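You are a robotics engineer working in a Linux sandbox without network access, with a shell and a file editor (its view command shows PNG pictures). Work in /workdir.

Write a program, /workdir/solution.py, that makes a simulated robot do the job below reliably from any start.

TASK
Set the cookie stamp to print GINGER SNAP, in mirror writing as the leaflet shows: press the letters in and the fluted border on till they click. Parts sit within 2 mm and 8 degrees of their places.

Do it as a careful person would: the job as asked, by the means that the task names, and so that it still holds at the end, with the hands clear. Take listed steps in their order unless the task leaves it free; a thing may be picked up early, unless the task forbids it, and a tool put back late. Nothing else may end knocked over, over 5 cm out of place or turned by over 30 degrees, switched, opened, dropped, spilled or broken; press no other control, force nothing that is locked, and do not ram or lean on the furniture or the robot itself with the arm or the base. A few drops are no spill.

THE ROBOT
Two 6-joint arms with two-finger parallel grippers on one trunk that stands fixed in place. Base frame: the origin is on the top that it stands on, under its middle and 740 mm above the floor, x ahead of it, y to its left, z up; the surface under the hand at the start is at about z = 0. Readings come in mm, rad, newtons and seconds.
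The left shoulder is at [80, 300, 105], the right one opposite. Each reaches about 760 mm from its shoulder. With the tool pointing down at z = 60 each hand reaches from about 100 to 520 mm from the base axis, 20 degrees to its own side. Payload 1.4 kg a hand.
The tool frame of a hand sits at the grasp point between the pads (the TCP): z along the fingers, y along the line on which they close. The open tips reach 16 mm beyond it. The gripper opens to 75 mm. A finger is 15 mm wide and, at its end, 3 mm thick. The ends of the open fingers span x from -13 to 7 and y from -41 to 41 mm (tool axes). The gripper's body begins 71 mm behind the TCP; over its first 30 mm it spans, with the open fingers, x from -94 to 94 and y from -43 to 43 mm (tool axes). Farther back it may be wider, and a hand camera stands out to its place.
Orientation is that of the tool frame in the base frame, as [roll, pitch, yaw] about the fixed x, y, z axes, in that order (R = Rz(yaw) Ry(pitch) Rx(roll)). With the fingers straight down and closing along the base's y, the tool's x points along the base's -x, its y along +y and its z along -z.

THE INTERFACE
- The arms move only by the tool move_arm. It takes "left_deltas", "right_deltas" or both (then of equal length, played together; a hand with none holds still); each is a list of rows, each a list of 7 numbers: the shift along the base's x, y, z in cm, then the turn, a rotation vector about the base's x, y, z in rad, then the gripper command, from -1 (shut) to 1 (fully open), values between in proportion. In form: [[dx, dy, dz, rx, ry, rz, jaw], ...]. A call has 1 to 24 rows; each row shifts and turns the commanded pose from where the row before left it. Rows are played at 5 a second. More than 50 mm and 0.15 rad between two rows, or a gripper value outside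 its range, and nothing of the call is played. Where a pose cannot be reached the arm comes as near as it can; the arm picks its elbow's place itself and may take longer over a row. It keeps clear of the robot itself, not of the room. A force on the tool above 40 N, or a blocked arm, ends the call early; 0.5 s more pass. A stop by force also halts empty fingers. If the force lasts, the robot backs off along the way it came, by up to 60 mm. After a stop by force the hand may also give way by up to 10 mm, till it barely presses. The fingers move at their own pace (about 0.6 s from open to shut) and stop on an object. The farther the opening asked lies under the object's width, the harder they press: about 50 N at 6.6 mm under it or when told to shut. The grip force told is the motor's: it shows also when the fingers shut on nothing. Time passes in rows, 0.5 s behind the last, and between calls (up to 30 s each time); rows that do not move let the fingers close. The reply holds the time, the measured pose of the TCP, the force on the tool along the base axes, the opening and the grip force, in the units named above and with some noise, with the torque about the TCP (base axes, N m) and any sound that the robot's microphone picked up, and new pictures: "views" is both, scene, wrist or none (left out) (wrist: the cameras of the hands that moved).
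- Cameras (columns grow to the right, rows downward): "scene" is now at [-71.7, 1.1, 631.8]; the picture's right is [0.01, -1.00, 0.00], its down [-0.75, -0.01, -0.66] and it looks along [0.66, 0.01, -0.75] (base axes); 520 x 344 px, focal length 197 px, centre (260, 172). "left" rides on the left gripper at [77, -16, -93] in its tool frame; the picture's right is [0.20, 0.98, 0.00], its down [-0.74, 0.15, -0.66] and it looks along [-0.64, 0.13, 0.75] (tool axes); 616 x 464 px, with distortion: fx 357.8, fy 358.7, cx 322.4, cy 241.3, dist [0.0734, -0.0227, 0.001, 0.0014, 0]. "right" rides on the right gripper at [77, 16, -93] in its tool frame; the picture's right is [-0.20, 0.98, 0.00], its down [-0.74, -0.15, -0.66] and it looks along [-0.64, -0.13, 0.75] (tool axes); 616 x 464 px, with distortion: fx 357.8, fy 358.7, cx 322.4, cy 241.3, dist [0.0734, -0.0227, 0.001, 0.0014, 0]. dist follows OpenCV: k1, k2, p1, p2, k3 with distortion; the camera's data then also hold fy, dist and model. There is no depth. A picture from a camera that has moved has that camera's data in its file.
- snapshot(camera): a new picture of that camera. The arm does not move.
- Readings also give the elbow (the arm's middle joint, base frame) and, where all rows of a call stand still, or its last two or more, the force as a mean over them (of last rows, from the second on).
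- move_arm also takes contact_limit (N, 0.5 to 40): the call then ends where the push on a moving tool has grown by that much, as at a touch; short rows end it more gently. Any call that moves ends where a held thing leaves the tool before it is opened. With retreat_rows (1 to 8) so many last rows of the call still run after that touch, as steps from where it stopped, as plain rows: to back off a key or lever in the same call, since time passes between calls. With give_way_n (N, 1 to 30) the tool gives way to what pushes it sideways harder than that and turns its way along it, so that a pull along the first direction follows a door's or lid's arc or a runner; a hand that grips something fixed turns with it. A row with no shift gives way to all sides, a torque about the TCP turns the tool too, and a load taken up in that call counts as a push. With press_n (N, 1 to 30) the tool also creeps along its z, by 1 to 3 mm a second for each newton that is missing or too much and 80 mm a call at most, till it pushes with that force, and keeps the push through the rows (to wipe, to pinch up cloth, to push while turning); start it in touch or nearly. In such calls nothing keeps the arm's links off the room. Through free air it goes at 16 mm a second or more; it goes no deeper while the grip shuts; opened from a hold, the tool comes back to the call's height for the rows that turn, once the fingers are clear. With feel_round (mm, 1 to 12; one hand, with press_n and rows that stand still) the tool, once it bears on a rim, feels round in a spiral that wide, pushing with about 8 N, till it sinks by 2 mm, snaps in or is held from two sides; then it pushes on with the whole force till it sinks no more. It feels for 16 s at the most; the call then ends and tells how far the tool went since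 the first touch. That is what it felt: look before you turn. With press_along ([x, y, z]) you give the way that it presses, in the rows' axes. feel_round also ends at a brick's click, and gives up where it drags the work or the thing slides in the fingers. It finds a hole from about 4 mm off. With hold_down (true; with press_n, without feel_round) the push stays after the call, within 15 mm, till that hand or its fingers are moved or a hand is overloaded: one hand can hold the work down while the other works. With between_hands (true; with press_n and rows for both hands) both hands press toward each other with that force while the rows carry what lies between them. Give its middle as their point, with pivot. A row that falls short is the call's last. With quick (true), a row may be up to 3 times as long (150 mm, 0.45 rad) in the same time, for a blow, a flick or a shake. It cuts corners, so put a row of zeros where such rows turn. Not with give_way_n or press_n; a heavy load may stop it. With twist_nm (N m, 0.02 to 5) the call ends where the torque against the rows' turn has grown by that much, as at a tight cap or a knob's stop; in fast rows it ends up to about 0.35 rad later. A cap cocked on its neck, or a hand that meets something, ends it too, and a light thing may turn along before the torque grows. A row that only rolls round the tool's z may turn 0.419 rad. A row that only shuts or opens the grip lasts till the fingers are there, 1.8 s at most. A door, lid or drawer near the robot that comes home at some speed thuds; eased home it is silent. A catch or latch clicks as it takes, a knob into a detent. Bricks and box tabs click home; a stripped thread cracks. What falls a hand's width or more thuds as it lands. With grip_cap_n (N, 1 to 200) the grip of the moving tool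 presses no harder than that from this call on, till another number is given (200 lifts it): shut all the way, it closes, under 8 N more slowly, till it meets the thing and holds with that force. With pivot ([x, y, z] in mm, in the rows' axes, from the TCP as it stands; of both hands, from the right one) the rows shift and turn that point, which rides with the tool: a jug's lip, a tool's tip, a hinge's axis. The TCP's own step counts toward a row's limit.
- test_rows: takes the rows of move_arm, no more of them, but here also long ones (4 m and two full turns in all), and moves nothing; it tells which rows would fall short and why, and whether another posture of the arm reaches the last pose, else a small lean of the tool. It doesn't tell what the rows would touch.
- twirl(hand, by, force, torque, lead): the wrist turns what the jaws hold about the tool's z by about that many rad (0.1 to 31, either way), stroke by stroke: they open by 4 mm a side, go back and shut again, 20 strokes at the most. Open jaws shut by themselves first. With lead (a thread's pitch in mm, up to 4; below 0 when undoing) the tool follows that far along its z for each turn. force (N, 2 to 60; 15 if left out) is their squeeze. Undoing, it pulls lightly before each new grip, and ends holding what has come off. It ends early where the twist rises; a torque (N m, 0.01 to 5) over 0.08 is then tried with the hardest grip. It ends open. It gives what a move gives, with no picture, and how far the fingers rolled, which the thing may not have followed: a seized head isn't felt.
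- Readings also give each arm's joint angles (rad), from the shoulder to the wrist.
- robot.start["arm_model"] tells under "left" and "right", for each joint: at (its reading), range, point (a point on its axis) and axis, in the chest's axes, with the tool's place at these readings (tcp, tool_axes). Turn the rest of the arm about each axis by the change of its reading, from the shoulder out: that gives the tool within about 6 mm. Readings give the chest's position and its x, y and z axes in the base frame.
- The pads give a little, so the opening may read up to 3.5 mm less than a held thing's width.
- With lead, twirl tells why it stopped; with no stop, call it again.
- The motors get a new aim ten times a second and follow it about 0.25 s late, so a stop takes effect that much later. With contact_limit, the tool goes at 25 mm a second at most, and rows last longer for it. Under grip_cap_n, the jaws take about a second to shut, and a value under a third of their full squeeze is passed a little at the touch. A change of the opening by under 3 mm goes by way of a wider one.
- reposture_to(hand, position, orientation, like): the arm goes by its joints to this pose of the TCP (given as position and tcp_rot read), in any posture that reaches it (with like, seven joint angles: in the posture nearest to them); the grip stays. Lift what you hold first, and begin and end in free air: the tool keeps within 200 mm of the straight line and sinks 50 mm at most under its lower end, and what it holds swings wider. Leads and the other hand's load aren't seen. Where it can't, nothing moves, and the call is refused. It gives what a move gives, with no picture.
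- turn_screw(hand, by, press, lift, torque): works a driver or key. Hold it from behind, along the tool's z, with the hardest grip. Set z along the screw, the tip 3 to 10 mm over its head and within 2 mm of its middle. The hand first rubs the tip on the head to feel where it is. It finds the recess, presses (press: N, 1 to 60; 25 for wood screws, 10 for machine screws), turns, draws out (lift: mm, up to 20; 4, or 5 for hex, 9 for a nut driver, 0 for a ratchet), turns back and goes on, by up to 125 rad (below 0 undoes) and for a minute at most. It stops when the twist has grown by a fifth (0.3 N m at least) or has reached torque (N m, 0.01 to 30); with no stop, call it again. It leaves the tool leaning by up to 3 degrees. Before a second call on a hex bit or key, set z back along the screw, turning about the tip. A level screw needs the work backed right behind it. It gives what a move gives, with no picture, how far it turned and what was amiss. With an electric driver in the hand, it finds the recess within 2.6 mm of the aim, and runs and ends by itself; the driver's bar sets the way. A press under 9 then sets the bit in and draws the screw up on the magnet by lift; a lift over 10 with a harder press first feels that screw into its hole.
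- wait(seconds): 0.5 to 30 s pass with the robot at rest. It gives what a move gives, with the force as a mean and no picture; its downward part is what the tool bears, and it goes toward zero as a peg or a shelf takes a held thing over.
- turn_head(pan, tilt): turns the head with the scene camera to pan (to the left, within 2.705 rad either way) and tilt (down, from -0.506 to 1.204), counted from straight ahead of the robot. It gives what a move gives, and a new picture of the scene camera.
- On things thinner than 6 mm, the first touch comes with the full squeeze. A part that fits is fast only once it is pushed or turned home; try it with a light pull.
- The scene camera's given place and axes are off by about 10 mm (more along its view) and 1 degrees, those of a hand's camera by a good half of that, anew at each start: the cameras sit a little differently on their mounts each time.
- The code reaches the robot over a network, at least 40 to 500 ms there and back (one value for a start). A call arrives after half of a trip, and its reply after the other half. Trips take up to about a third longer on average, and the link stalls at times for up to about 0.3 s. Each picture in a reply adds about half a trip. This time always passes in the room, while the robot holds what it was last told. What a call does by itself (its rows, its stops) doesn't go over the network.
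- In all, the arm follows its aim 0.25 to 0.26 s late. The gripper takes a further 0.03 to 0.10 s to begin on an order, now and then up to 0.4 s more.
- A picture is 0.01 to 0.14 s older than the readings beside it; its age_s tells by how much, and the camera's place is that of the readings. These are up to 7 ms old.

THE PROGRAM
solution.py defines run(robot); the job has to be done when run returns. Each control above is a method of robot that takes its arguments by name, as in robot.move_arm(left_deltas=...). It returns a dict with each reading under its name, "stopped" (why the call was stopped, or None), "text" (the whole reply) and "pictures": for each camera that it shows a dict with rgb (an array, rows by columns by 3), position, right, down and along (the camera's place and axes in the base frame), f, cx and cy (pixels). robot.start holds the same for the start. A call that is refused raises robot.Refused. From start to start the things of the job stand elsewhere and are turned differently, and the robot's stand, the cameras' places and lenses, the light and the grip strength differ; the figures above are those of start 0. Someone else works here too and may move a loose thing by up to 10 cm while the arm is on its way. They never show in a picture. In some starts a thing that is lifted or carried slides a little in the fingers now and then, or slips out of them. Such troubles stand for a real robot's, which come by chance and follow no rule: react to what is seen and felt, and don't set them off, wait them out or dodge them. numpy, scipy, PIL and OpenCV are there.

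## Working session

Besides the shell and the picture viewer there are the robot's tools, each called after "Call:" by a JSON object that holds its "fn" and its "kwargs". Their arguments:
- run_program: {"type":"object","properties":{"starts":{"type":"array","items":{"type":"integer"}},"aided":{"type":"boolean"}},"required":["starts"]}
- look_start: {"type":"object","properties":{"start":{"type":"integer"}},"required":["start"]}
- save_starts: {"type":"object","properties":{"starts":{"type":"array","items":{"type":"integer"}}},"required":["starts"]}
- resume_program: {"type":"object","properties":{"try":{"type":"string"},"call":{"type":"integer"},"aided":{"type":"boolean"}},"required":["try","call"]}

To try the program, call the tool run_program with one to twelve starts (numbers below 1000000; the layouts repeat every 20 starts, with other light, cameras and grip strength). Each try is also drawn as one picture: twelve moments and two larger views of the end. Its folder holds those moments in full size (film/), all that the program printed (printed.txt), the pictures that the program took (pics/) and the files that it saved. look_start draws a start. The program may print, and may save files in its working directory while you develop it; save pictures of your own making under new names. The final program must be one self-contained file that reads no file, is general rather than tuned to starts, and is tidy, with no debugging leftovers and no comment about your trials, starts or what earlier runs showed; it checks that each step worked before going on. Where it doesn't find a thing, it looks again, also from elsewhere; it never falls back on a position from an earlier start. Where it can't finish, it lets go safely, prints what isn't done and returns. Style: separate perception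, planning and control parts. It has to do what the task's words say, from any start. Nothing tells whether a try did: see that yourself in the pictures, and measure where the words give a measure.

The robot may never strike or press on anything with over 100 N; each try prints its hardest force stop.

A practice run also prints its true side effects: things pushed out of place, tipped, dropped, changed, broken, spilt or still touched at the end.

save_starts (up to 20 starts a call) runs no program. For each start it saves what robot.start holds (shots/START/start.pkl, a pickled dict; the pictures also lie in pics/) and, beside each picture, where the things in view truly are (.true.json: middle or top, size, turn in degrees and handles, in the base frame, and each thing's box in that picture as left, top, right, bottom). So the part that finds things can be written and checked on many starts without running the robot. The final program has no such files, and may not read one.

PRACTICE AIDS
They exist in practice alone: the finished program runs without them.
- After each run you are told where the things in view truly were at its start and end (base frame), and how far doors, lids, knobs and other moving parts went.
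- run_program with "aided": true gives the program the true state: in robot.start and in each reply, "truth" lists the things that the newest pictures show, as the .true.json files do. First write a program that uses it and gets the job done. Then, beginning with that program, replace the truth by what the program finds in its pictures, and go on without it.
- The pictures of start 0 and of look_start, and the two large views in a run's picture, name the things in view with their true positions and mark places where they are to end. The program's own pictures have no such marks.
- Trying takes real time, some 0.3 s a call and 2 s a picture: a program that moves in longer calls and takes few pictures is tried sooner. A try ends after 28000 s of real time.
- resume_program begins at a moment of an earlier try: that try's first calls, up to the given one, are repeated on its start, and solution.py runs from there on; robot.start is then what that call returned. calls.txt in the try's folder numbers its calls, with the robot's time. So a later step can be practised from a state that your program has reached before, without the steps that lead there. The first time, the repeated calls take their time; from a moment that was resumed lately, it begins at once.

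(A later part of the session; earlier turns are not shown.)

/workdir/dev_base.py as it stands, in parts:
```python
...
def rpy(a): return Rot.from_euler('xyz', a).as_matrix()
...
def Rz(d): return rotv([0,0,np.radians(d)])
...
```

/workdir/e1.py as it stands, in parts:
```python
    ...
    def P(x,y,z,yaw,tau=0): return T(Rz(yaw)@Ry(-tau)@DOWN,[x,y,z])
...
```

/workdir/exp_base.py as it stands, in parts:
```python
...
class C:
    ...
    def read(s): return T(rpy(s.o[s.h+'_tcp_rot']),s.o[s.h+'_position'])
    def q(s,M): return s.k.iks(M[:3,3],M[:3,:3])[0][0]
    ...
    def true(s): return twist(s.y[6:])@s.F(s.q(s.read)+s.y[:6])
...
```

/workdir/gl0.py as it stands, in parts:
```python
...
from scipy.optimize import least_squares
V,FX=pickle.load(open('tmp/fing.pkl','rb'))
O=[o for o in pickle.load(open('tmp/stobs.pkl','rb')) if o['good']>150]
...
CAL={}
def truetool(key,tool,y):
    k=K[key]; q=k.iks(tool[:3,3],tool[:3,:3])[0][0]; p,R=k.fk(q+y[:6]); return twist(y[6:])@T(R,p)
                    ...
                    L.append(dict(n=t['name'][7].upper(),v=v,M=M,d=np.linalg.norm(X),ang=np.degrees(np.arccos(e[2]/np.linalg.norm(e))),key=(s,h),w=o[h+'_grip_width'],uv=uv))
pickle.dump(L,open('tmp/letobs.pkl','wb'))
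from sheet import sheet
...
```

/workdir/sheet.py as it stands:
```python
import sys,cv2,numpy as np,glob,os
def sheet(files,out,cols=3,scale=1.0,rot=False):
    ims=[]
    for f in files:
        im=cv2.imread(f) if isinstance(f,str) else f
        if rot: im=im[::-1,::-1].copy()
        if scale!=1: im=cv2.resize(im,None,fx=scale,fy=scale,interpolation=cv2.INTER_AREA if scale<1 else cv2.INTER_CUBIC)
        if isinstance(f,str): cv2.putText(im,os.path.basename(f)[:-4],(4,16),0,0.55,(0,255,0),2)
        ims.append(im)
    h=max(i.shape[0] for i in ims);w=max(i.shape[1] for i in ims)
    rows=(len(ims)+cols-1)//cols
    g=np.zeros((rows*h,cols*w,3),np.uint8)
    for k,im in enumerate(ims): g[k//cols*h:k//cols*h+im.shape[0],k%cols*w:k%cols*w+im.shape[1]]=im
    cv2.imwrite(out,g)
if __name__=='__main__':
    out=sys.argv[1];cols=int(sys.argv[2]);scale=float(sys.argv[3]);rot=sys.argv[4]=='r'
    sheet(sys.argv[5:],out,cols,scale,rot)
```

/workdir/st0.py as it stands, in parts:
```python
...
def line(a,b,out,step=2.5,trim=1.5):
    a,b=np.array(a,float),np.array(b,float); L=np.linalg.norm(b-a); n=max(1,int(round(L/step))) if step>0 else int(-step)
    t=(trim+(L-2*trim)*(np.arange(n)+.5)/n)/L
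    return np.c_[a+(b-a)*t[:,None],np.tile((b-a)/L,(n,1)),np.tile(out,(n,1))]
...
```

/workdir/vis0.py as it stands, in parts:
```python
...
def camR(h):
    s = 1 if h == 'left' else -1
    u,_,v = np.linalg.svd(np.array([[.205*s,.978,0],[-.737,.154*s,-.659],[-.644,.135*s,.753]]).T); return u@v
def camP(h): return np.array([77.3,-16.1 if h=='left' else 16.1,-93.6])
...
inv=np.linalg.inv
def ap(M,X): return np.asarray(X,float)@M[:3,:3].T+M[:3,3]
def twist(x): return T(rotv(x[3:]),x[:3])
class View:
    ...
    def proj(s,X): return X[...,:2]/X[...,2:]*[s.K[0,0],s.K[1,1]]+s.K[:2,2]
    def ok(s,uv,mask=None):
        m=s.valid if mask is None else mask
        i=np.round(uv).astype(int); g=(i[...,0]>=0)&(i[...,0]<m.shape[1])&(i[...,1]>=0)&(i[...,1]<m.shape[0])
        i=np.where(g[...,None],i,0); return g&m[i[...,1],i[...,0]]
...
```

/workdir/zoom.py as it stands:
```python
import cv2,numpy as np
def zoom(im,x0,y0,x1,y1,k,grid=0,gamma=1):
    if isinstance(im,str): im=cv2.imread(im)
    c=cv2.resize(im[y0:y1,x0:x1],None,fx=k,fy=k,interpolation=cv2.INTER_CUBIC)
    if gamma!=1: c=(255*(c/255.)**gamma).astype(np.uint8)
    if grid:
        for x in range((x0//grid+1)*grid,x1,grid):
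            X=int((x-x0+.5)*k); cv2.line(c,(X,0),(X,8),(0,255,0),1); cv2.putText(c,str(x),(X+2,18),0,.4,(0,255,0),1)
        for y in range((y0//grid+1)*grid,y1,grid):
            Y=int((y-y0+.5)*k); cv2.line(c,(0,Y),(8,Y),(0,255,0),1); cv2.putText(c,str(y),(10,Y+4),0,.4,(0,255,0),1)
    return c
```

```bash
cd /workdir; cat > lay.py <<'E'
import json,glob,numpy as np
def layout(s):
    T={}
    for k in [s]+[s+20,s+40]:
        for f in glob.glob(f'shots/{k}/pics/*.true.json'):
            for t in json.load(open(f))['things']:
                T.setdefault((t['name'],round(t['centre'][0]/6),round(t['centre'][1]/6)),t)
    out=[]
    for t in T.values():
        if not any(u['name']==t['name'] and np.hypot(u['centre'][0]-t['centre'][0],u['centre'][1]-t['centre'][1])<10 for u in out): out.append(t)
    return out
if __name__=='__main__':
  for s in range(20):
    L=layout(s); g=lambda n:[t for t in L if n in t['name']][0]
    let=[t for t in L if t['name'].startswith('letter') and 'block' in t['name']]; P=np.array([t['centre'][:2] for t in let])
    D=np.linalg.norm(P[:,None]-P[None],axis=2)+999*np.eye(len(P))
    def bd(t,h):
        a=np.radians(t['yaw']); q=np.abs((P-t['centre'][:2])@np.array([[np.cos(a),-np.sin(a)],[np.sin(a),np.cos(a)]]))-h; return int(np.where(q.max(1)<0,q.max(1),np.linalg.norm(np.maximum(q,0),axis=1)).min())
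    f=lambda t:'%d,%d,%d'%(t['centre'][0],t['centre'][1],t['yaw'])
    r=np.hypot(P[:,0]-60,np.abs(P[:,1])-300)
    print(s,len(let),'st',f(g('stamp block')),'bo',f(g('fluted')),'lf',f(g('leaflet')),'| gaps let',int(D.min()),'bo',bd(g('fluted'),[70,39]),'st',bd(g('stamp block'),[80,50]),'lf',bd(g('leaflet'),[210,96]),'r',int(r.min()),int(r.max()),'x',P[:,0].min(),P[:,0].max())
E
python lay.py; python - <<'E'
import cv2,glob,numpy as np
from sheet import sheet
from zoom import zoom
ims=[zoom(f'/workdir/shots/{s}/pics/000_scene.png',110,60,410,260,2) for s in (3,15,16)]+[cv2.imread(f'/workdir/shots/{s}/pics/000_{h}.png')[::-1,::-1] for s,h in ((3,'left'),(15,'right'),(16,'left'))]
sheet(ims,'/workdir/tmp/a.png',3)
E
```

```text
0 10 st 395,90,-90 bo 400,-175,-77 lf 658,173,-89 | gaps let 48 bo 26 st 42 lf 19 r 193 539 x 217.0 539.0
1 10 st 345,40,-90 bo 398,-264,-87 lf 603,54,-90 | gaps let 39 bo 34 st 42 lf 41 r 208 499 x 170.0 466.0
2 10 st 345,90,-90 bo 380,-200,-86 lf 587,110,-91 | gaps let 67 bo 85 st 35 lf 56 r 135 460 x 118.0 433.0
3 10 st 425,51,-91 bo 401,-241,-82 lf 654,165,-94 | gaps let 55 bo 26 st 71 lf 62 r 193 508 x 216.0 543.0
4 10 st 395,90,-90 bo 462,-214,82 lf 657,75,-89 | gaps let 67 bo 43 st 72 lf 49 r 216 493 x 111.0 546.0
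5 9 st 345,-110,-90 bo 337,-411,83 lf 596,-130,-90 | gaps let 97 bo 85 st 36 lf 43 r 164 456 x 156.0 489.0
6 10 st 395,90,-90 bo 421,-207,-88 lf 656,81,-90 | gaps let 56 bo 44 st 37 lf 29 r 184 499 x 176.0 559.0
7 9 st 345,40,-90 bo 363,-254,9 lf 607,20,-89 | gaps let 45 bo 72 st 37 lf 36 r 198 482 x 207.0 474.0
8 9 st 371,-1,-87 bo 319,-290,99 lf 619,18,-91 | gaps let 46 bo 118 st 34 lf 40 r 103 481 x 163.0 485.0
9 9 st 345,-10,-90 bo 367,-306,-87 lf 619,-25,-89 | gaps let 45 bo 77 st 57 lf 34 r 145 486 x 95.0 487.0
10 10 st 345,90,-90 bo 380,-200,-86 lf 610,87,-89 | gaps let 50 bo 29 st 55 lf 35 r 198 502 x 138.0 480.0
11 9 st 345,-110,-90 bo 376,-455,-177 lf 611,-113,-89 | gaps let 45 bo 93 st 69 lf 40 r 159 494 x 122.0 474.0
12 9 st 376,-94,-90 bo 393,-453,-92 lf 621,-114,-90 | gaps let 48 bo 159 st 37 lf 29 r 119 509 x 170.0 495.0
13 9 st 345,140,-90 bo 315,-189,-103 lf 592,140,-87 | gaps let 55 bo 76 st 42 lf 42 r 179 447 x 184.0 453.0
14 10 st 345,-10,-90 bo 370,-286,-83 lf 593,-62,-91 | gaps let 85 bo 25 st 44 lf 32 r 136 490 x 196.0 509.0
15 10 st 395,40,-90 bo 442,-254,-85 lf 664,28,-90 | gaps let 57 bo 28 st 51 lf 13 r 266 523 x 322.0 555.0
16 9 st 395,-160,-90 bo 432,-472,-90 lf 656,-239,-94 | gaps let 67 bo 158 st 101 lf 199 r 169 490 x 161.0 534.0
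17 10 st 395,40,-90 bo 435,-255,-87 lf 653,-10,-94 | gaps let 57 bo 65 st 30 lf 54 r 134 511 x 105.0 506.0
18 9 st 395,-60,-90 bo 425,-382,-111 lf 662,-63,-88 | gaps let 65 bo 124 st 31 lf 55 r 176 512 x 236.0 539.0
19 9 st 345,140,-90 bo 385,-168,-91 lf 605,29,-91 | gaps let 49 bo 32 st 35 lf 82 r 157 534 x 188.0 588.0
```

View /workdir/tmp/a.png

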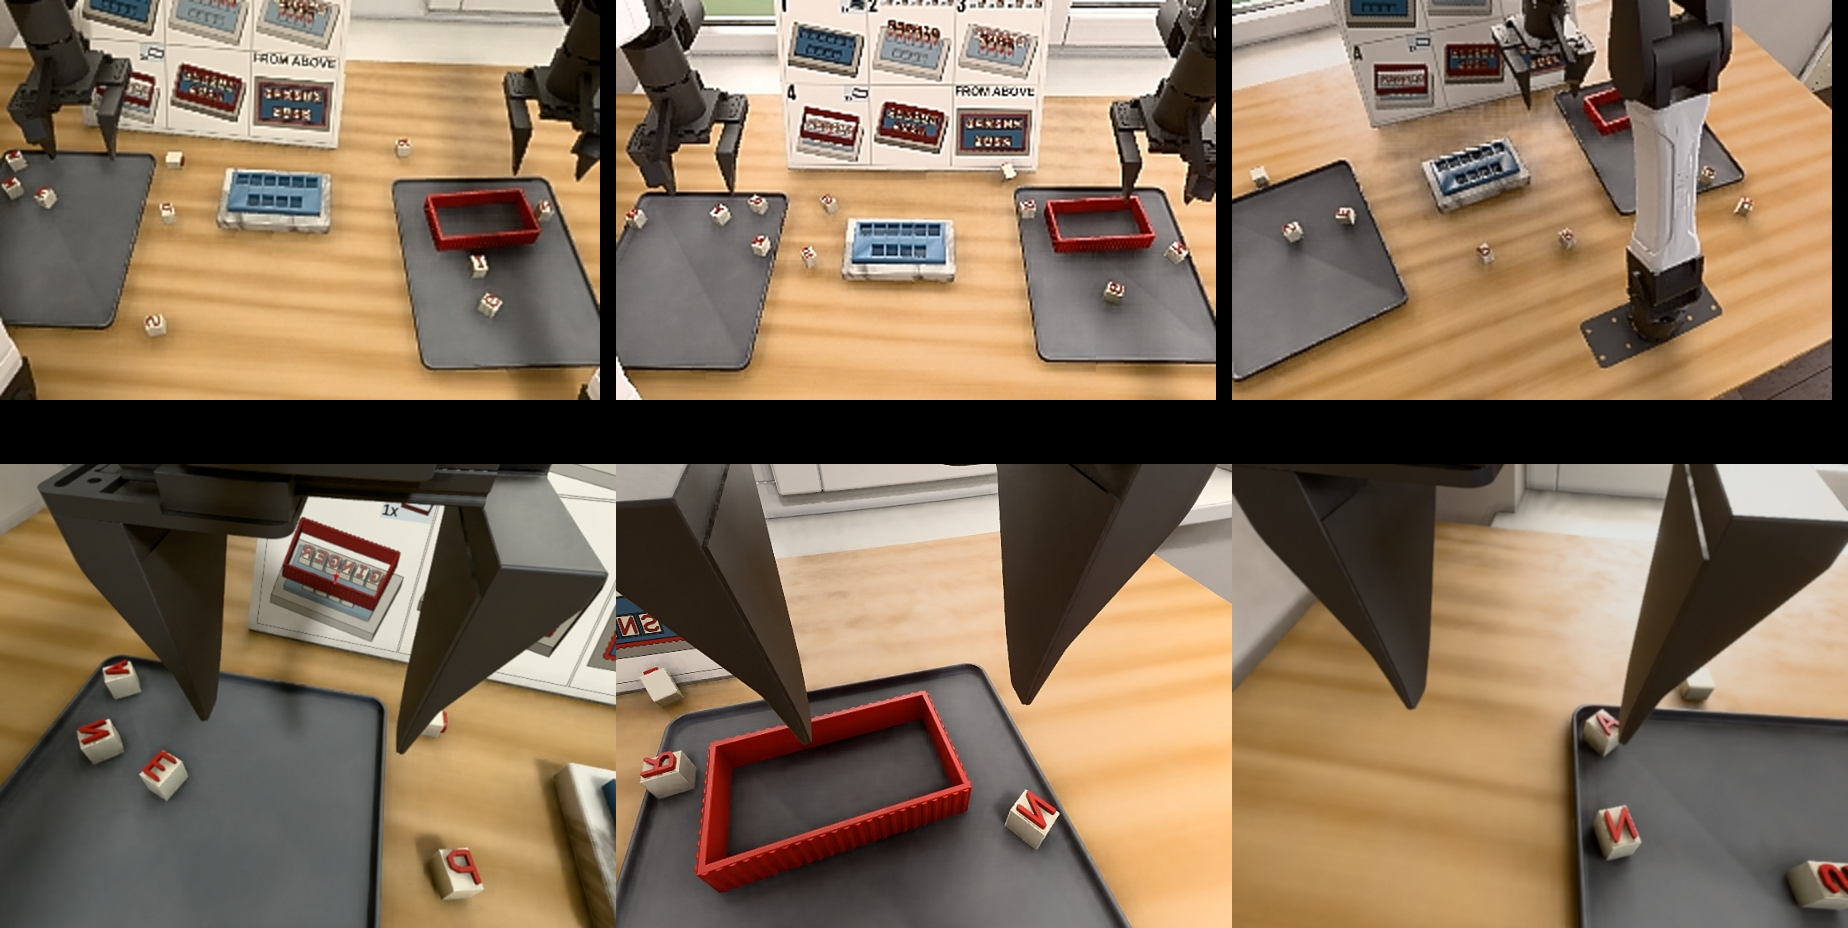

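```bash
cd /workdir; cat > lf0.py <<'E'
from vis0 import *
from lay import layout
from sheet import sheet
ims=[]
for s in (0,3,15,16):
    st=pickle.load(open(f'shots/{s}/start.pkl','rb')); v=View(st['pictures']['scene']); t=[t for t in layout(s) if 'leaflet' in t['name']][0]
    L=T(Rz(t['yaw']+90),t['centre'][:2]+[0]); M=inv(v.pose)@L; im=cv2.resize(v.rgb.astype(np.uint8)[:,:,::-1],None,fx=3,fy=3,interpolation=cv2.INTER_CUBIC)
    for top,c in ((0,(0,255,0)),(96,(255,0,255)),(48,(255,255,0))):
        P=v.proj(ap(M,[[-96,-210,0],[-96,210,0],[top,210,265],[top,-210,265]])); cv2.polylines(im,[np.round(P*3+1).astype(np.int32)],True,c,1)
    c=P.mean(0)*3; x=int(np.clip(c[0]-300,0,960)); ims.append(im[100:650,x:x+600])
exec(open('gl0.py').read().split("L=[]")[0])
n=0
for s,d in ((1,'006_start1'),(8,'006_start8'),(14,'006_start14')):
    t=[t for t in layout(s) if 'leaflet' in t['name']][0]; L=T(Rz(t['yaw']+90),t['centre'][:2]+[0])
    for h,tag,o in pickle.load(open(f'runs/{d}/log.pkl','rb')):
        if h not in o.get('pictures',{}): continue
        v=View(o['pictures'][h]); cam=truetool((s,h),T(rpy(o[h+'_tcp_rot']),o[h+'_position']),CAL[s,h])@T(camR(h),camP(h))@twist(FX[s,h]); M=inv(cam)@L
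        X=ap(M,[[-96,210*np.sign(cam[1,3]-L[1,3]),0]])
        if X[0,2]>50 and v.ok(v.proj(X))[0] and abs(cam[1,3]-L[1,3])>230 and n<2:
            im=v.rgb.astype(np.uint8)[:,:,::-1].copy(); n+=1
            for top,c in ((0,(0,255,0)),(96,(255,0,255)),(48,(255,255,0))):
                C=np.array([[-96,-210,0],[-96,210,0],[top,210,265],[top,-210,265]])
                for a,b in zip(C,np.roll(C,1,0)):
                    X=ap(M,np.linspace(a,b,80)); 
                    for p in v.proj(X[X[:,2]>30]): cv2.circle(im,tuple(int(x) for x in np.clip(p,-999,999)),1,c,-1)
            ims.append(im[::-1,::-1])
sheet(ims,'tmp/a.png',3)
E
python lf0.py
```

```text
(no output)
```

View /workdir/tmp/a.png

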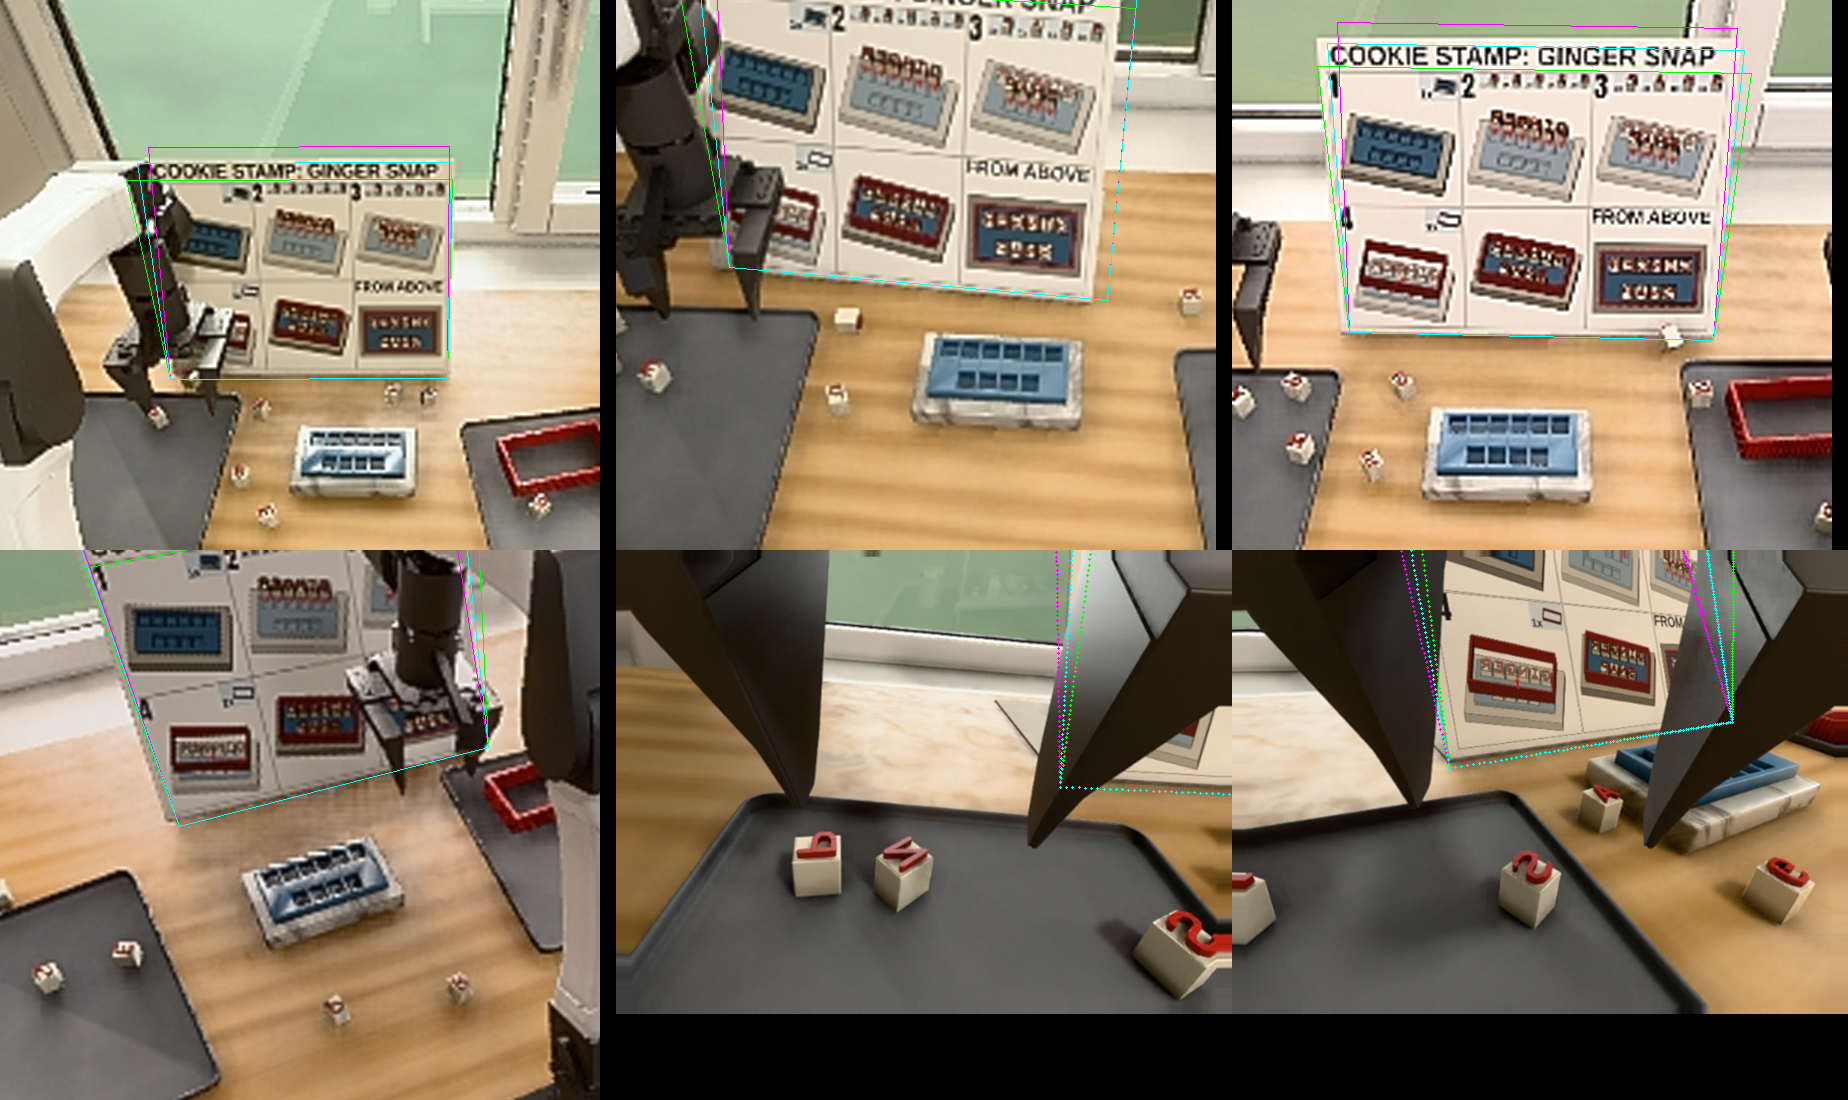

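```bash
mkdir -p /workdir/src; cd /workdir; cat > src/a_geometry.py <<'E'
"""Sets a cookie stamp to print GINGER SNAP: presses in the ten letters, then the fluted border.

Parts: geometry, models of the things, perception, planning, control, and the job itself.
Lengths are in mm. A pose is a 4x4 matrix; a solid is a convex set of planes (n, d), n.p + d <= 0.
"""
from collections import namedtuple
from functools import lru_cache

import cv2
import numpy as np
from scipy.optimize import least_squares
from scipy.spatial import ConvexHull
from scipy.spatial.transform import Rotation

cv2.setNumThreads(1)
inv, norm = np.linalg.inv, np.linalg.norm

# ======================================================================================
# Geometry
# ======================================================================================

X, Y, Z = np.eye(3)


def pose(place=(0, 0, 0), rotation=np.eye(3)):
    place, rotation = np.asarray(place, float), np.asarray(rotation, float)
    matrix = np.zeros(np.broadcast_shapes(place.shape[:-1], rotation.shape[:-2]) + (4, 4))
    matrix[..., :3, :3], matrix[..., :3, 3], matrix[..., 3, 3] = rotation, place, 1
    return matrix


def shift(x, y, z):
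    return pose(np.stack(np.broadcast_arrays(x, y, z), -1))


def spin(axis, degrees):
    angle = np.radians(degrees)[..., None, None]
    cross = np.cross(np.eye(3), axis)
    return pose(rotation=np.eye(3) + np.sin(angle) * cross + (1 - np.cos(angle)) * cross @ cross)


def twist(vector):
    """The pose for a shift and a rotation vector."""
    return pose(vector[:3], cv2.Rodrigues(np.array(vector[3:6], float))[0])


def untwist(matrix):
    return np.concatenate([matrix[..., :3, 3], Rotation.from_matrix(matrix[..., :3, :3]).as_rotvec()], -1)


def apply(matrix, points):
    moved = np.asarray(points, float) @ np.swapaxes(matrix[..., :3, :3], -1, -2)
    return moved + (matrix[:3, 3] if matrix.ndim == 2 else matrix[..., None, :3, 3])


def unit(vectors):
    return vectors / norm(vectors, axis=-1, keepdims=True)


def apart(a, b):
    """Distance and angle (degrees) between two poses."""
    step = untwist(inv(a) @ b)
    return norm(step[:3]), np.degrees(norm(step[3:]))


def lean(matrix):
    """Degrees between a pose's z axis and the vertical."""
    return np.degrees(np.arccos(np.clip(matrix[..., 2, 2], -1, 1)))


def heading(matrix):
    return np.degrees(np.arctan2(matrix[1, 0] - matrix[0, 1], matrix[0, 0] + matrix[1, 1]))


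def levelled(matrix):
    return pose(matrix[:3, 3]) @ spin(Z, heading(matrix))


def grid(*axes):
    return np.stack(np.meshgrid(*axes, indexing='ij'), -1).reshape(-1, len(axes)).astype(float)


def box(low, high):
    return np.r_[np.c_[np.eye(3), np.negative(high)], np.c_[-np.eye(3), low]]


def hull(points):
    return np.unique(ConvexHull(points).equations.round(5), axis=0)


def placed(solid, matrix):
    return solid @ inv(matrix)


def gap(solid, points):
    """How far points lie outside a solid, at least."""
    return (points @ solid[:, :3].T + solid[:, 3]).max(-1)


def behind(solid, points, margin):
    """Which points a solid hides from the origin."""
    slope = points @ solid[:, :3].T
    crossing = (margin - solid[:, 3]) / np.where(slope == 0, 1e-9, slope)
    return np.where(slope < 0, crossing, 0).max(-1) < np.where(slope < 0, 1, np.minimum(crossing, 1)).min(-1)


E
cat > src/b_models.py <<'E'
# ======================================================================================
# Models of the things
# ======================================================================================
# An edge point is a row: place, direction along the edge, direction out of the shape, and the
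# mix of red, green and blue that falls on the way out (none: any change of colour counts).

RED, BLUE, BRIGHT, DARK, ANY = np.array([[.6, -1, 0], [-1, 0, 1], [.33] * 3, [-.33] * 3, [0] * 3])


def edge(start, end, outward, colour, step=2.5, trim=1.0):
    start, end = np.asarray(start, float), np.asarray(end, float)
    length = norm(end - start)
    count = max(1, round(length / step))
    along = (end - start) / length
    places = start + np.outer(trim + (length - 2 * trim) * (np.arange(count) + .5) / count, along)
    return np.c_[places, np.tile(np.r_[along, outward, colour], (count, 1))]


class Block:
    """The twelve edges of a box, each with the two faces that meet in it."""

    def __init__(self, low, high, colour, step):
        low, high = np.array(low, float), np.array(high, float)
        self.solid, self.corners = box(low, high), grid(*zip(low, high))
        rows, faces = [], []
        for i in range(6):
            for j in range(i + 1, 6):
                if i % 3 != j % 3:
                    pair = self.solid[[i, j]]
                    ends = self.corners[np.abs(self.corners @ pair[:, :3].T + pair[:, 3]).max(1) < 1e-6]
                    rows.append(edge(*ends, pair[:, :3].sum(0), colour, step))
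                    faces += [(i, j)] * len(rows[-1])
        self.points, self.faces = np.vstack(rows), np.array(faces)

    def facing(self, eye):
        return self.solid @ np.r_[eye, 1] > 0

    def edges(self, eye, creases=False):
        """The outline as seen from the eye and, if asked, the edges within it."""
        seen = self.facing(eye)[self.faces].sum(1)
        return self.points[seen >= 1 if creases else seen == 1]


# A letter's frame: origin under its middle, x along its 16 mm side, y to the top of the glyph.
BODY_HEIGHT, LETTER_HEIGHT, STROKE = 23.0, 26.0, 1.2
BODY = Block((-8, -10, 0), (8, 10, BODY_HEIGHT), ANY, 1.8)
LETTER_SOLID = box((-8, -10, 0), (8, 10, LETTER_HEIGHT))
BOWL = [(5, -7.5), (5, 7.5), (-2.5, 7.5), (-5, 5), (-5, 2.5), (-2.5, 0), (5, 0)]
STROKES = {
    'A': [[(-5, -7.5), (0, 7.5), (5, -7.5)], [(-3.3, -2.5), (3.3, -2.5)]],
    'E': [[(-5, 7.5), (5, 7.5), (5, -7.5), (-5, -7.5)], [(5, 0), (-2.5, 0)]],
    'G': [[(-5, 5), (-2.5, 7.5), (2.5, 7.5), (5, 5), (5, -5), (2.5, -7.5), (-2.5, -7.5), (-5, -5),
           (-5, -1), (-.5, -1)]],
    'I': [[(-3, 7.5), (3, 7.5)], [(0, 7.5), (0, -7.5)], [(-3, -7.5), (3, -7.5)]],
    'N': [[(5, -7.5), (5, 7.5), (-5, -7.5), (-5, 7.5)]],
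    'P': [BOWL],
    'R': [BOWL, [(0, 0), (-5, -7.5)]],
    'S': [[(-5, 5), (-2.5, 7.5), (2.5, 7.5), (5, 5), (5, 2.5), (2.5, .7), (-2.5, -.7), (-5, -2.5),
           (-5, -5), (-2.5, -7.5), (2.5, -7.5), (5, -5)]],
}
SAME_UPSIDE_DOWN = 'INS'


class Glyph:
    """The raised red sign on a letter, in mirror writing."""

    def __init__(self, lines):
        self.segments = np.array([pair for line in lines for pair in zip(line, line[1:])], float)
        rows = []
        for start, end in np.pad(self.segments, ((0, 0), (0, 0), (0, 1))):
            along = unit(end - start)
            side = np.cross(Z, along)
            for out in (side, -side):
                rows.append(edge(start + STROKE * out, end + STROKE * out, out, RED, 1.3, .2))
            for tip, out in ((start, -along), (end, along)):
                rows.append(np.r_[tip + STROKE * out, side, out, RED])
        rows = np.vstack(rows)
        self.outline = rows[self.distance(rows[:, :2] + .5 * rows[:, 6:8]) > .48]

    def distance(self, points):
        """How far points in the plane lie outside the strokes."""
        start, run = self.segments[:, 0], self.segments[:, 1] - self.segments[:, 0]
        offset = points[..., None, :] - start
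        part = np.clip((offset * run).sum(-1) / (run * run).sum(-1), 0, 1)
        return norm(offset - part[..., None] * run, axis=-1).min(-1) - STROKE

    def edges(self, eye):
        """The outline of the red as seen from the eye, and the edges of the body that it leaves free."""
        sight = eye[:2] / max(eye[2] - LETTER_HEIGHT, 1)
        red = self.outline.copy()
        red[:, 2] = np.where(red[:, 6:8] @ sight > 0, BODY_HEIGHT, LETTER_HEIGHT)
        body = BODY.edges(eye, creases=True)
        rows = np.r_[red, body]
        probe = np.r_[red[:, :2] + .7 * red[:, 6:8], body[:, :2]]
        rise = np.linspace(BODY_HEIGHT, LETTER_HEIGHT, 4) - rows[:, 2:3]
        room = self.distance(probe[:, None] + rise[..., None] * sight).min(1)
        return rows[room > np.repeat([.55, .8], [len(red), len(body)])]


GLYPHS = {name: Glyph(lines) for name, lines in STROKES.items()}

E
cat > src/c_pictures.py <<'E'
# ======================================================================================
# Perception
# ======================================================================================

Fit = namedtuple('Fit', 'pose share count')


@lru_cache
def lens_maps(fx, fy, cx, cy, distortion, shape):
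    lens = np.array([[fx, 0, cx], [0, fy, cy], [0, 0, 1]])
    u, v = cv2.initUndistortRectifyMap(lens, np.array(distortion), None, lens, shape[::-1], cv2.CV_32FC1)
    return u, v, (u > 3) & (u < shape[1] - 4) & (v > 3) & (v < shape[0] - 4)


class Picture:
    """An undistorted picture with the camera's pose and the solids that stand in its view."""

    def __init__(self, data, camera=None, solids=()):
        self.focal = np.array([data['f'], data.get('fy', data['f'])])
        self.centre = np.array([data['cx'], data['cy']])
        rgb = np.asarray(data['rgb'], np.float32)
        u, v, self.valid = lens_maps(*self.focal, *self.centre, tuple(data.get('dist', (0.,) * 5)), rgb.shape[:2])
        self.rgb = np.clip(cv2.remap(rgb, u, v, cv2.INTER_CUBIC, borderMode=cv2.BORDER_REPLICATE), 0, 255)
        if camera is None:
            axes = Rotation.from_matrix(np.transpose([data['right'], data['down'], data['along']]))
            camera = pose(data['position'], axes.as_matrix())
        self.camera, self.view, self.eye, self.solids = camera, inv(camera), camera[:3, 3], list(solids)

    def pixels(self, points):
        local = apply(self.view, points)
        return local[..., :2] / np.maximum(local[..., 2:], 1) * self.focal + self.centre

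    def on_level(self, pixels, height):
        """Where the rays through pixels meet a level plane."""
        flat = (pixels - self.centre) / self.focal
        rays = np.concatenate([flat, np.ones_like(flat[..., :1])], -1) @ self.camera[:3, :3].T
        return self.eye + rays * (height - self.eye[2]) / np.minimum(rays[..., 2:], -1e-3)

    def sample(self, image, pixels):
        flat = pixels.reshape(-1, 2).astype(np.float32)
        padded = np.resize(flat, (len(flat) // 512 + 1, 512, 2))
        values = cv2.remap(image, padded, None, cv2.INTER_LINEAR, borderMode=cv2.BORDER_REPLICATE)
        return values.reshape((-1,) + image.shape[2:])[:len(flat)].reshape(pixels.shape[:-1] + image.shape[2:])

    def sees(self, points, solids=(), margin=.8):
        """Which points lie in the picture with nothing in front of them."""
        pixels = self.pixels(points)
        inside = np.clip(pixels, 0, np.array(self.valid.shape[::-1]) - 1).astype(int)
        seen = self.valid[inside[..., 1], inside[..., 0]] & (np.abs(pixels - inside).max(-1) < 1)
        local = apply(self.view, points)
        seen &= local[..., 2] > 20
        for solid in (*self.solids, *solids):
            seen &= ~behind(solid @ self.camera, local, margin)
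        return seen

    def project_edges(self, rows, matrix):
        """Pixels of edge points, and the directions across the edges and out of the shape."""
        pixels = self.pixels(apply(matrix, rows[:, :3]))
        along, out = (self.pixels(apply(matrix, rows[:, :3] + .01 * rows[:, k:k + 3])) - pixels for k in (3, 6))
        across = along[..., ::-1] * [1, -1] / (norm(along, axis=-1, keepdims=True) + 1e-12)
        return pixels, np.where((across * out).sum(-1, keepdims=True) < 0, -across, across)

    def contrast(self, inner, outer, colours):
        """The step between two colours in the mix asked for, relative to their brightness."""
        step = inner - outer
        size = np.where(colours.any(-1), (step * colours).sum(-1), norm(step, axis=-1) * .5)
        return size / ((inner + outer).mean(-1) / 2 + 30)

    def find_edges(self, pixels, across, colours, reach):
        """For each edge point, how far off the edge lies in the picture, and its contrast."""
        steps = np.arange(-reach - 1.5, reach + 1.6, .5)
        lines = pixels[:, None] + steps[:, None] * across[:, None]
        along = across[:, None, ::-1] * [1, -1]
        profile = sum(self.sample(self.rgb, lines + k * along) for k in (-.8, 0, .8)) / 3
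        fall = profile[:, :-4] - profile[:, 4:]
        fall = np.where(colours.any(-1)[:, None], (fall * colours[:, None]).sum(-1), norm(fall, axis=-1))
        steps, rows = steps[2:-2], np.arange(len(pixels))
        best = (fall * np.exp(-.5 * (steps / reach) ** 2))[:, 1:-1].argmax(1) + 1
        a, b, c = (fall[rows, best + k] for k in (-1, 0, 1))
        offset = steps[best] + .5 * np.clip(.5 * (a - c) / np.minimum(a - 2 * b + c, -1e-6), -1, 1)
        return offset, self.contrast(profile[rows, best], profile[rows, best + 4], colours)

    def fit(self, edges, start, spread, reaches, solids=()):
        """Fits a model's edges to the picture. spread: how far (mm, degrees) it may lie from start."""
        stiffness = np.diag(1 / (np.asarray(spread, float) * np.repeat([1, np.pi / 180], 3)) ** 2)
        matrix = start
        for reach in reaches:
            rows = edges(apply(inv(matrix), self.eye))
            rows = rows[self.sees(apply(matrix, rows[:, :3]), solids)]
            if len(rows) < 8:
                return Fit(matrix, 0, 0)
            pixels, across = self.project_edges(rows, matrix)
            offset, contrast = self.find_edges(pixels, across, rows[:, 9:], reach)
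            found, target = contrast > .045, pixels + across * offset[:, None]
            scale = max(.5, reach / 4)
            for _ in range(3):
                local = apply(self.view @ matrix, rows[:, :3])
                depth = np.maximum(local[:, 2:], 1)
                miss = ((target - local[:, :2] / depth * self.focal - self.centre) * across).sum(1)
                pull = across * self.focal / depth
                pull = np.c_[pull, -(pull * local[:, :2] / depth).sum(1)] @ (self.view @ matrix)[:3, :3]
                slope = np.c_[pull, np.cross(rows[:, :3], pull)]
                weighted = slope.T * found / (scale ** 2 + miss ** 2)
                matrix = matrix @ twist(np.linalg.solve(
                    weighted @ slope + stiffness, weighted @ miss - stiffness @ untwist(inv(start) @ matrix)))
        good = found & (np.abs(miss) < .8)
        return Fit(matrix, good.mean(), good.sum())

E
cat > lib.py <<'E'
import glob,pickle,json,time
exec(''.join(open(f).read() for f in sorted(glob.glob('/workdir/src/*.py'))))
np.set_printoptions(suppress=True,linewidth=200,precision=2)
from sheet import sheet
def overlay(pic,rows,M,k=4,solids=(),size=None):
    uv,n=pic.project_edges(rows,M); ok=pic.sees(apply(M,rows[:,:3]),solids); off,c=pic.find_edges(uv,n,rows[:,9:],2)
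    cx,cy=np.clip(uv[ok].mean(0) if ok.any() else uv.mean(0),0,[615,463]); h=(size or 300)/k/2
    A=np.array([[k,0,-k*(cx-h)],[0,k,-k*(cy-h)]]); im=cv2.warpAffine(pic.rgb.astype(np.uint8)[:,:,::-1].copy(),A,(int(2*h*k),)*2,flags=cv2.INTER_CUBIC)
    for p,o,f,cc in zip(uv,ok,off,c):
        if o: cv2.circle(im,tuple(int(x) for x in np.round(A@np.r_[p,1])),1,(0,255,0) if abs(f)<.8 and cc>.045 else (255,80,0),-1)
    return im[::-1,::-1].copy()
E
cat > gl1.py <<'E'
from lib import *
import vis0
L=pickle.load(open('tmp/letobs.pkl','rb')); V,FX=pickle.load(open('tmp/fing.pkl','rb'))
def fingers(w):
    return [hull((np.array(idx)+[0,w/2,0])*[1,side,1]) for side in (1,-1) for idx in ([V[0],V[1],V[3],V[4],V[5],[6,0,-22]],[V[1],V[2],V[5],[6,0,-14],[-75,3,-64],[9,3,-66],[9,34,-66]])]
O=[]
for l in L:
    v=l['v']; cam=inv(l['M']); mount=pose(vis0.camP(l['key'][1]),vis0.camR(l['key'][1]))@twist(FX[l['key']])
    p=Picture(dict(rgb=v.rgb,f=v.K[0,0],fy=v.K[1,1],cx=v.K[0,2],cy=v.K[1,2]),cam,[placed(s,cam@inv(mount)) for s in fingers(l['w'])]); p.valid=v.valid
    g=GLYPHS[l['n']]; rows=g.edges(p.eye)
    if p.sees(rows[:,:3]).mean()<.8: continue
    Ms=shift(*grid(np.arange(-5,5.1,.5),np.arange(-5,5.1,.5)).T,0); uv,n=p.project_edges(rows,Ms)
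    sc=np.clip(p.contrast(p.sample(p.rgb,uv-1.5*n),p.sample(p.rgb,uv+1.5*n),rows[:,9:]),-.4,.4).mean(1)
    f=p.fit(g.edges,Ms[sc.argmax()],[3,3,3,.7,.7,3],(3,2,2,1.5)); O.append([l['n'],p,f])
print(len(O),np.array([o[2].share for o in O]))
print(np.array([np.r_[o[2].pose[:3,3],np.degrees(untwist(o[2].pose)[3:])] for o in O]).std(0),np.array([o[2].pose[:3,3] for o in O]).mean(0))
pickle.dump(O,open('tmp/gl1.pkl','wb'))
sheet([overlay(p,GLYPHS[n].edges(apply(inv(f.pose),p.eye)),f.pose) for n,p,f in O[::3][:18]],'tmp/a.png',6)
E
time python gl1.py
```

```text
58 [0.76 0.88 0.8  0.74 0.83 0.81 0.74 0.64 0.84 0.79 0.84 0.63 0.62 0.46 0.55 0.69 0.61 0.57 0.72 0.73 0.78 0.78 0.86 0.85 0.91 0.78 0.84 0.73 0.61 0.7  0.85 0.64 0.71 0.67 0.69 0.61 0.77 0.75 0.76
 0.74 0.8  0.75 0.71 0.84 0.8  0.8  0.8  0.76 0.83 0.84 0.69 0.81 0.51 0.55 0.78 0.87 0.84 0.7 ]
[2.5  1.45 1.83 1.01 1.31 0.98] [ 0.03 -0.06 -0.42]
real	0m2.693s
user	0m2.255s
sys	0m0.558s
```

View /workdir/tmp/a.png

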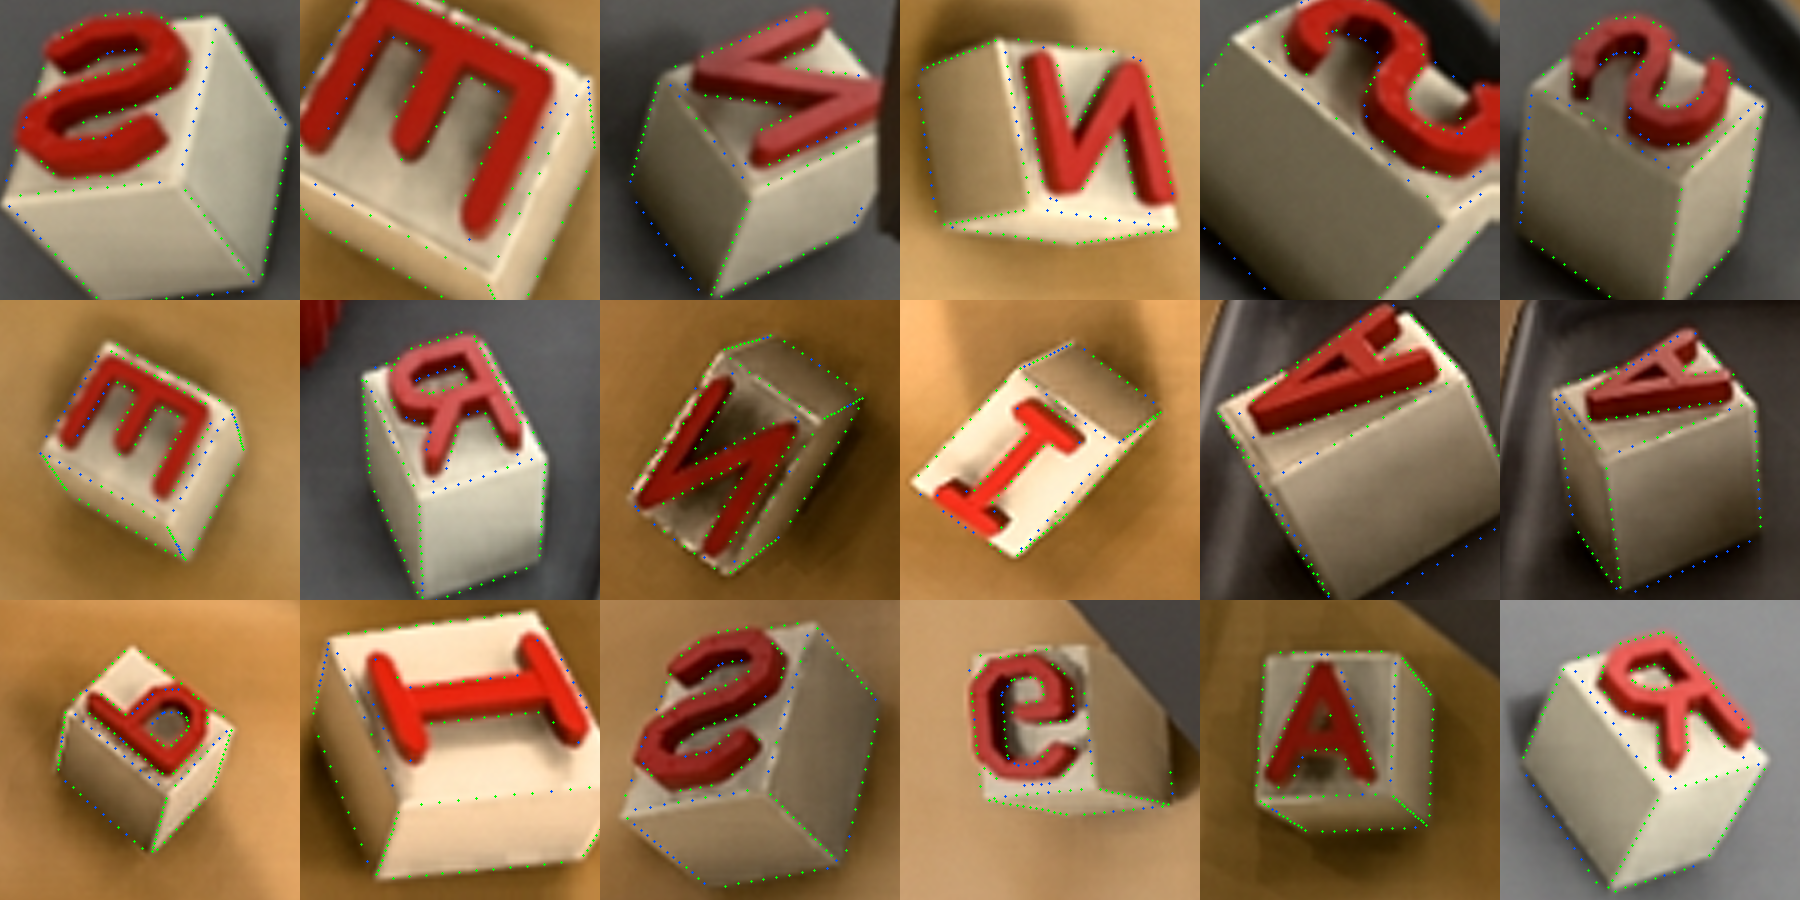

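```bash
cd /workdir; cat > gl2.py <<'E'
from lib import *
O=pickle.load(open('tmp/gl1.pkl','rb'))
names=list(STROKES); verts={n:sorted(set(p for l in STROKES[n] for p in l)) for n in names}; idx={}; k=7
for n in names: idx[n]=k; k+=2*len(verts[n])
g=np.r_[8,10,0,23,23,26,1.2,np.concatenate([np.ravel(verts[n]) for n in names])]; g0=g.copy()
def lines(g,n): return [[tuple(g[idx[n]+2*verts[n].index(p):][:2]) for p in l] for l in STROKES[n]]
def dist(g,n,P):
    S=np.array([pr for l in lines(g,n) for pr in zip(l,l[1:])]); a,r=S[:,0],S[:,1]-S[:,0]; o=P[:,None]-a; t=np.clip((o*r).sum(-1)/(r*r).sum(-1),0,1); return norm(o-t[...,None]*r,axis=-1).min(-1)-g[6]
Ms=[o[2].pose for o in O]
for it in range(7):
    STROKE,BODY_HEIGHT,LETTER_HEIGHT=g[6],g[4],g[5]; BODY=Block((-g[0],-g[1],g[2]),(g[0],g[1],g[3]),ANY,1.8); GL={n:Glyph(lines(g,n)) for n in names}
    H=np.zeros((k,k));b=np.zeros(k);keep=[];R=[];cloud={n:[] for n in names}
    for i,(n,p,f) in enumerate(O):
        M=Ms[i]; eye=apply(inv(M),p.eye); rows=GL[n].edges(eye); sil=BODY.edges(eye)
        red=rows[:,9]!=0; rows=rows[red|(np.abs(rows[:,None,:3]-sil[:,:3]).max(2).min(1)<1e-6)]; rows=rows[p.sees(apply(M,rows[:,:3]))]
        uv,ac=p.project_edges(rows,M); off,c=p.find_edges(uv,ac,rows[:,9:],2); ok=c>.06; rows,ac,tg=rows[ok],ac[ok],(uv+ac*off[:,None])[ok]; red=rows[:,9]!=0
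        top=rows[:,2]>g[5]-.01; sc=((p.pixels(apply(M,rows[:,:3]+rows[:,6:9]*.01))-p.pixels(apply(M,rows[:,:3])))*ac).sum(1)*100
        rays=np.c_[(tg-p.centre)/p.focal,np.ones(len(tg))]@p.camera[:3,:3].T; gg=g.copy()
        def f(z,cl=False):
            G=z[6:]; N=M@twist(z[:6]); e=apply(inv(N),p.eye); d=rays[red]@N[:3,:3]; P=e+d*((np.where(top[red],G[5],G[4])-e[2])/d[:,2])[:,None]
            if cl: return P
            Q=rows[~red,:3]*[G[0]/gg[0],G[1]/gg[1],1]; Q[:,2]=G[2]+(Q[:,2]-gg[2])*(G[3]-G[2])/(gg[3]-gg[2])
            return np.r_[dist(G,n,P[:,:2])*sc[red],((tg[~red]-p.pixels(apply(N,Q)))*ac[~red]).sum(1),untwist(N)/[2.5,2.5,2,.008,.008,.015]]
        z=np.r_[np.zeros(6),g]; r=f(z); cols=list(range(13))+list(range(6+idx[n],6+idx[n]+2*len(verts[n]))); Jm=np.zeros((len(r),len(z)))
        for j in cols: e=np.zeros(len(z)); e[j]=1e-4; Jm[:,j]=(f(z+e)-r)/1e-4
        w=1/(.4**2+r**2)/2; w[-6:]=1; A=Jm.T@(Jm*w[:,None]); c=Jm.T@(w*r); Ai=inv(A[:6,:6]); H+=A[6:,6:]-A[6:,:6]@Ai@A[:6,6:]; b+=c[6:]-A[6:,:6]@Ai@c[:6]; keep.append((Ai,A[:6,6:],c[:6])); R+=list(r[:-6]); cloud[n]+=list(f(z,True))
    pr=np.ones(k)*2; pr[2]=1e4; H+=np.diag(pr); b+=pr*(g-g0); dg=-np.linalg.solve(H,b); g=g+dg
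    for i,(Ai,B,c) in enumerate(keep): Ms[i]=Ms[i]@twist(-Ai@(c+B@dg))
    print(np.median(np.abs(R)).round(3),g[:7])
for n in names: print(n,np.round(np.array(lines(g,n)[0]),1).tolist(),[np.round(l,1).tolist() for l in lines(g,n)[1:]])
print(np.array([untwist(M)*[1,1,1,57,57,57] for M in Ms]).mean(0),np.array([untwist(M)*[1,1,1,57,57,57] for M in Ms]).std(0))
ims=[]
for n in names:
    im=np.full((440,360,3),255,np.uint8); T=lambda p:(int(180+p[0]*22),int(220-p[1]*22))
    for p in cloud[n]: cv2.circle(im,T(p),1,(0,0,255) if p[2]>g[5]-.1 else (255,0,0),-1)
    for l in lines(g,n):
        for a,b in zip(l,l[1:]): cv2.line(im,T(a),T(b),(0,160,0))
    for p in Glyph(lines(g,n)).outline: cv2.circle(im,T(p),3,(0,0,0),1)
    ims.append(im)
sheet(ims,'tmp/a.png',4)
E
time python gl2.py
```

```text
0.368 [ 8.05 10.07  0.   21.39 21.58 25.    1.14]
0.213 [ 8.   10.   -0.   23.   23.41 26.85  1.12]
0.534 [ 8.03 10.03  0.   22.53 23.26 26.    1.34]
0.275 [ 8.   10.    0.   23.   23.36 26.72  1.16]
0.486 [ 8.03 10.02  0.   22.54 23.23 26.    1.34]
0.258 [ 8.   10.    0.   23.   23.35 26.71  1.17]
0.479 [ 8.04 10.03  0.   22.54 23.22 26.    1.35]
A [[-5.3, -6.9], [-0.4, 7.1], [5.1, -7.0]] [[[-3.3, -2.5], [3.3, -2.8]]]
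E [[-4.9, 7.1], [5.2, 7.3], [5.2, -6.7], [-4.8, -7.1]] [[[5.1, 0.4], [-2.4, 0.3]]]
G [[-5.0, 5.0], [-2.6, 6.9], [2.3, 6.9], [5.0, 4.3], [5.1, -4.0], [2.3, -7.3], [-2.4, -7.2], [-5.1, -4.3], [-5.1, -0.8], [-0.7, -0.8]] []
I [[-3.5, 7.2], [3.3, 7.3]] [[[-0.1, 7.4], [-0.0, -7.0]], [[-3.3, -7.0], [3.4, -7.0]]]
N [[5.1, -6.9], [5.2, 7.2], [-5.1, -7.0], [-5.1, 7.4]] []
P [[5.2, -7.0], [5.2, 7.1], [-2.0, 7.1], [-4.9, 5.5], [-5.2, 1.6], [-2.5, -1.0], [5.0, -1.1]] []
R [[4.9, -7.1], [5.2, 7.4], [-2.4, 7.1], [-5.2, 5.0], [-5.4, 1.6], [-2.7, -0.6], [5.0, -0.7]] [[[0.3, 0.1], [-5.4, -7.2]]]
S [[-4.8, 5.0], [-2.6, 7.0], [2.5, 7.2], [4.9, 5.1], [5.1, 2.1], [2.4, 0.4], [-2.5, -0.5], [-5.2, -2.5], [-5.0, -5.3], [-2.6, -7.0], [2.5, -7.1], [5.0, -5.3]] []
[-0.14 -0.08  0.31  0.05 -0.03  0.17] [1.43 1.04 1.26 0.21 0.27 0.35]
real	0m3.274s
user	0m5.813s
sys	0m0.249s
```

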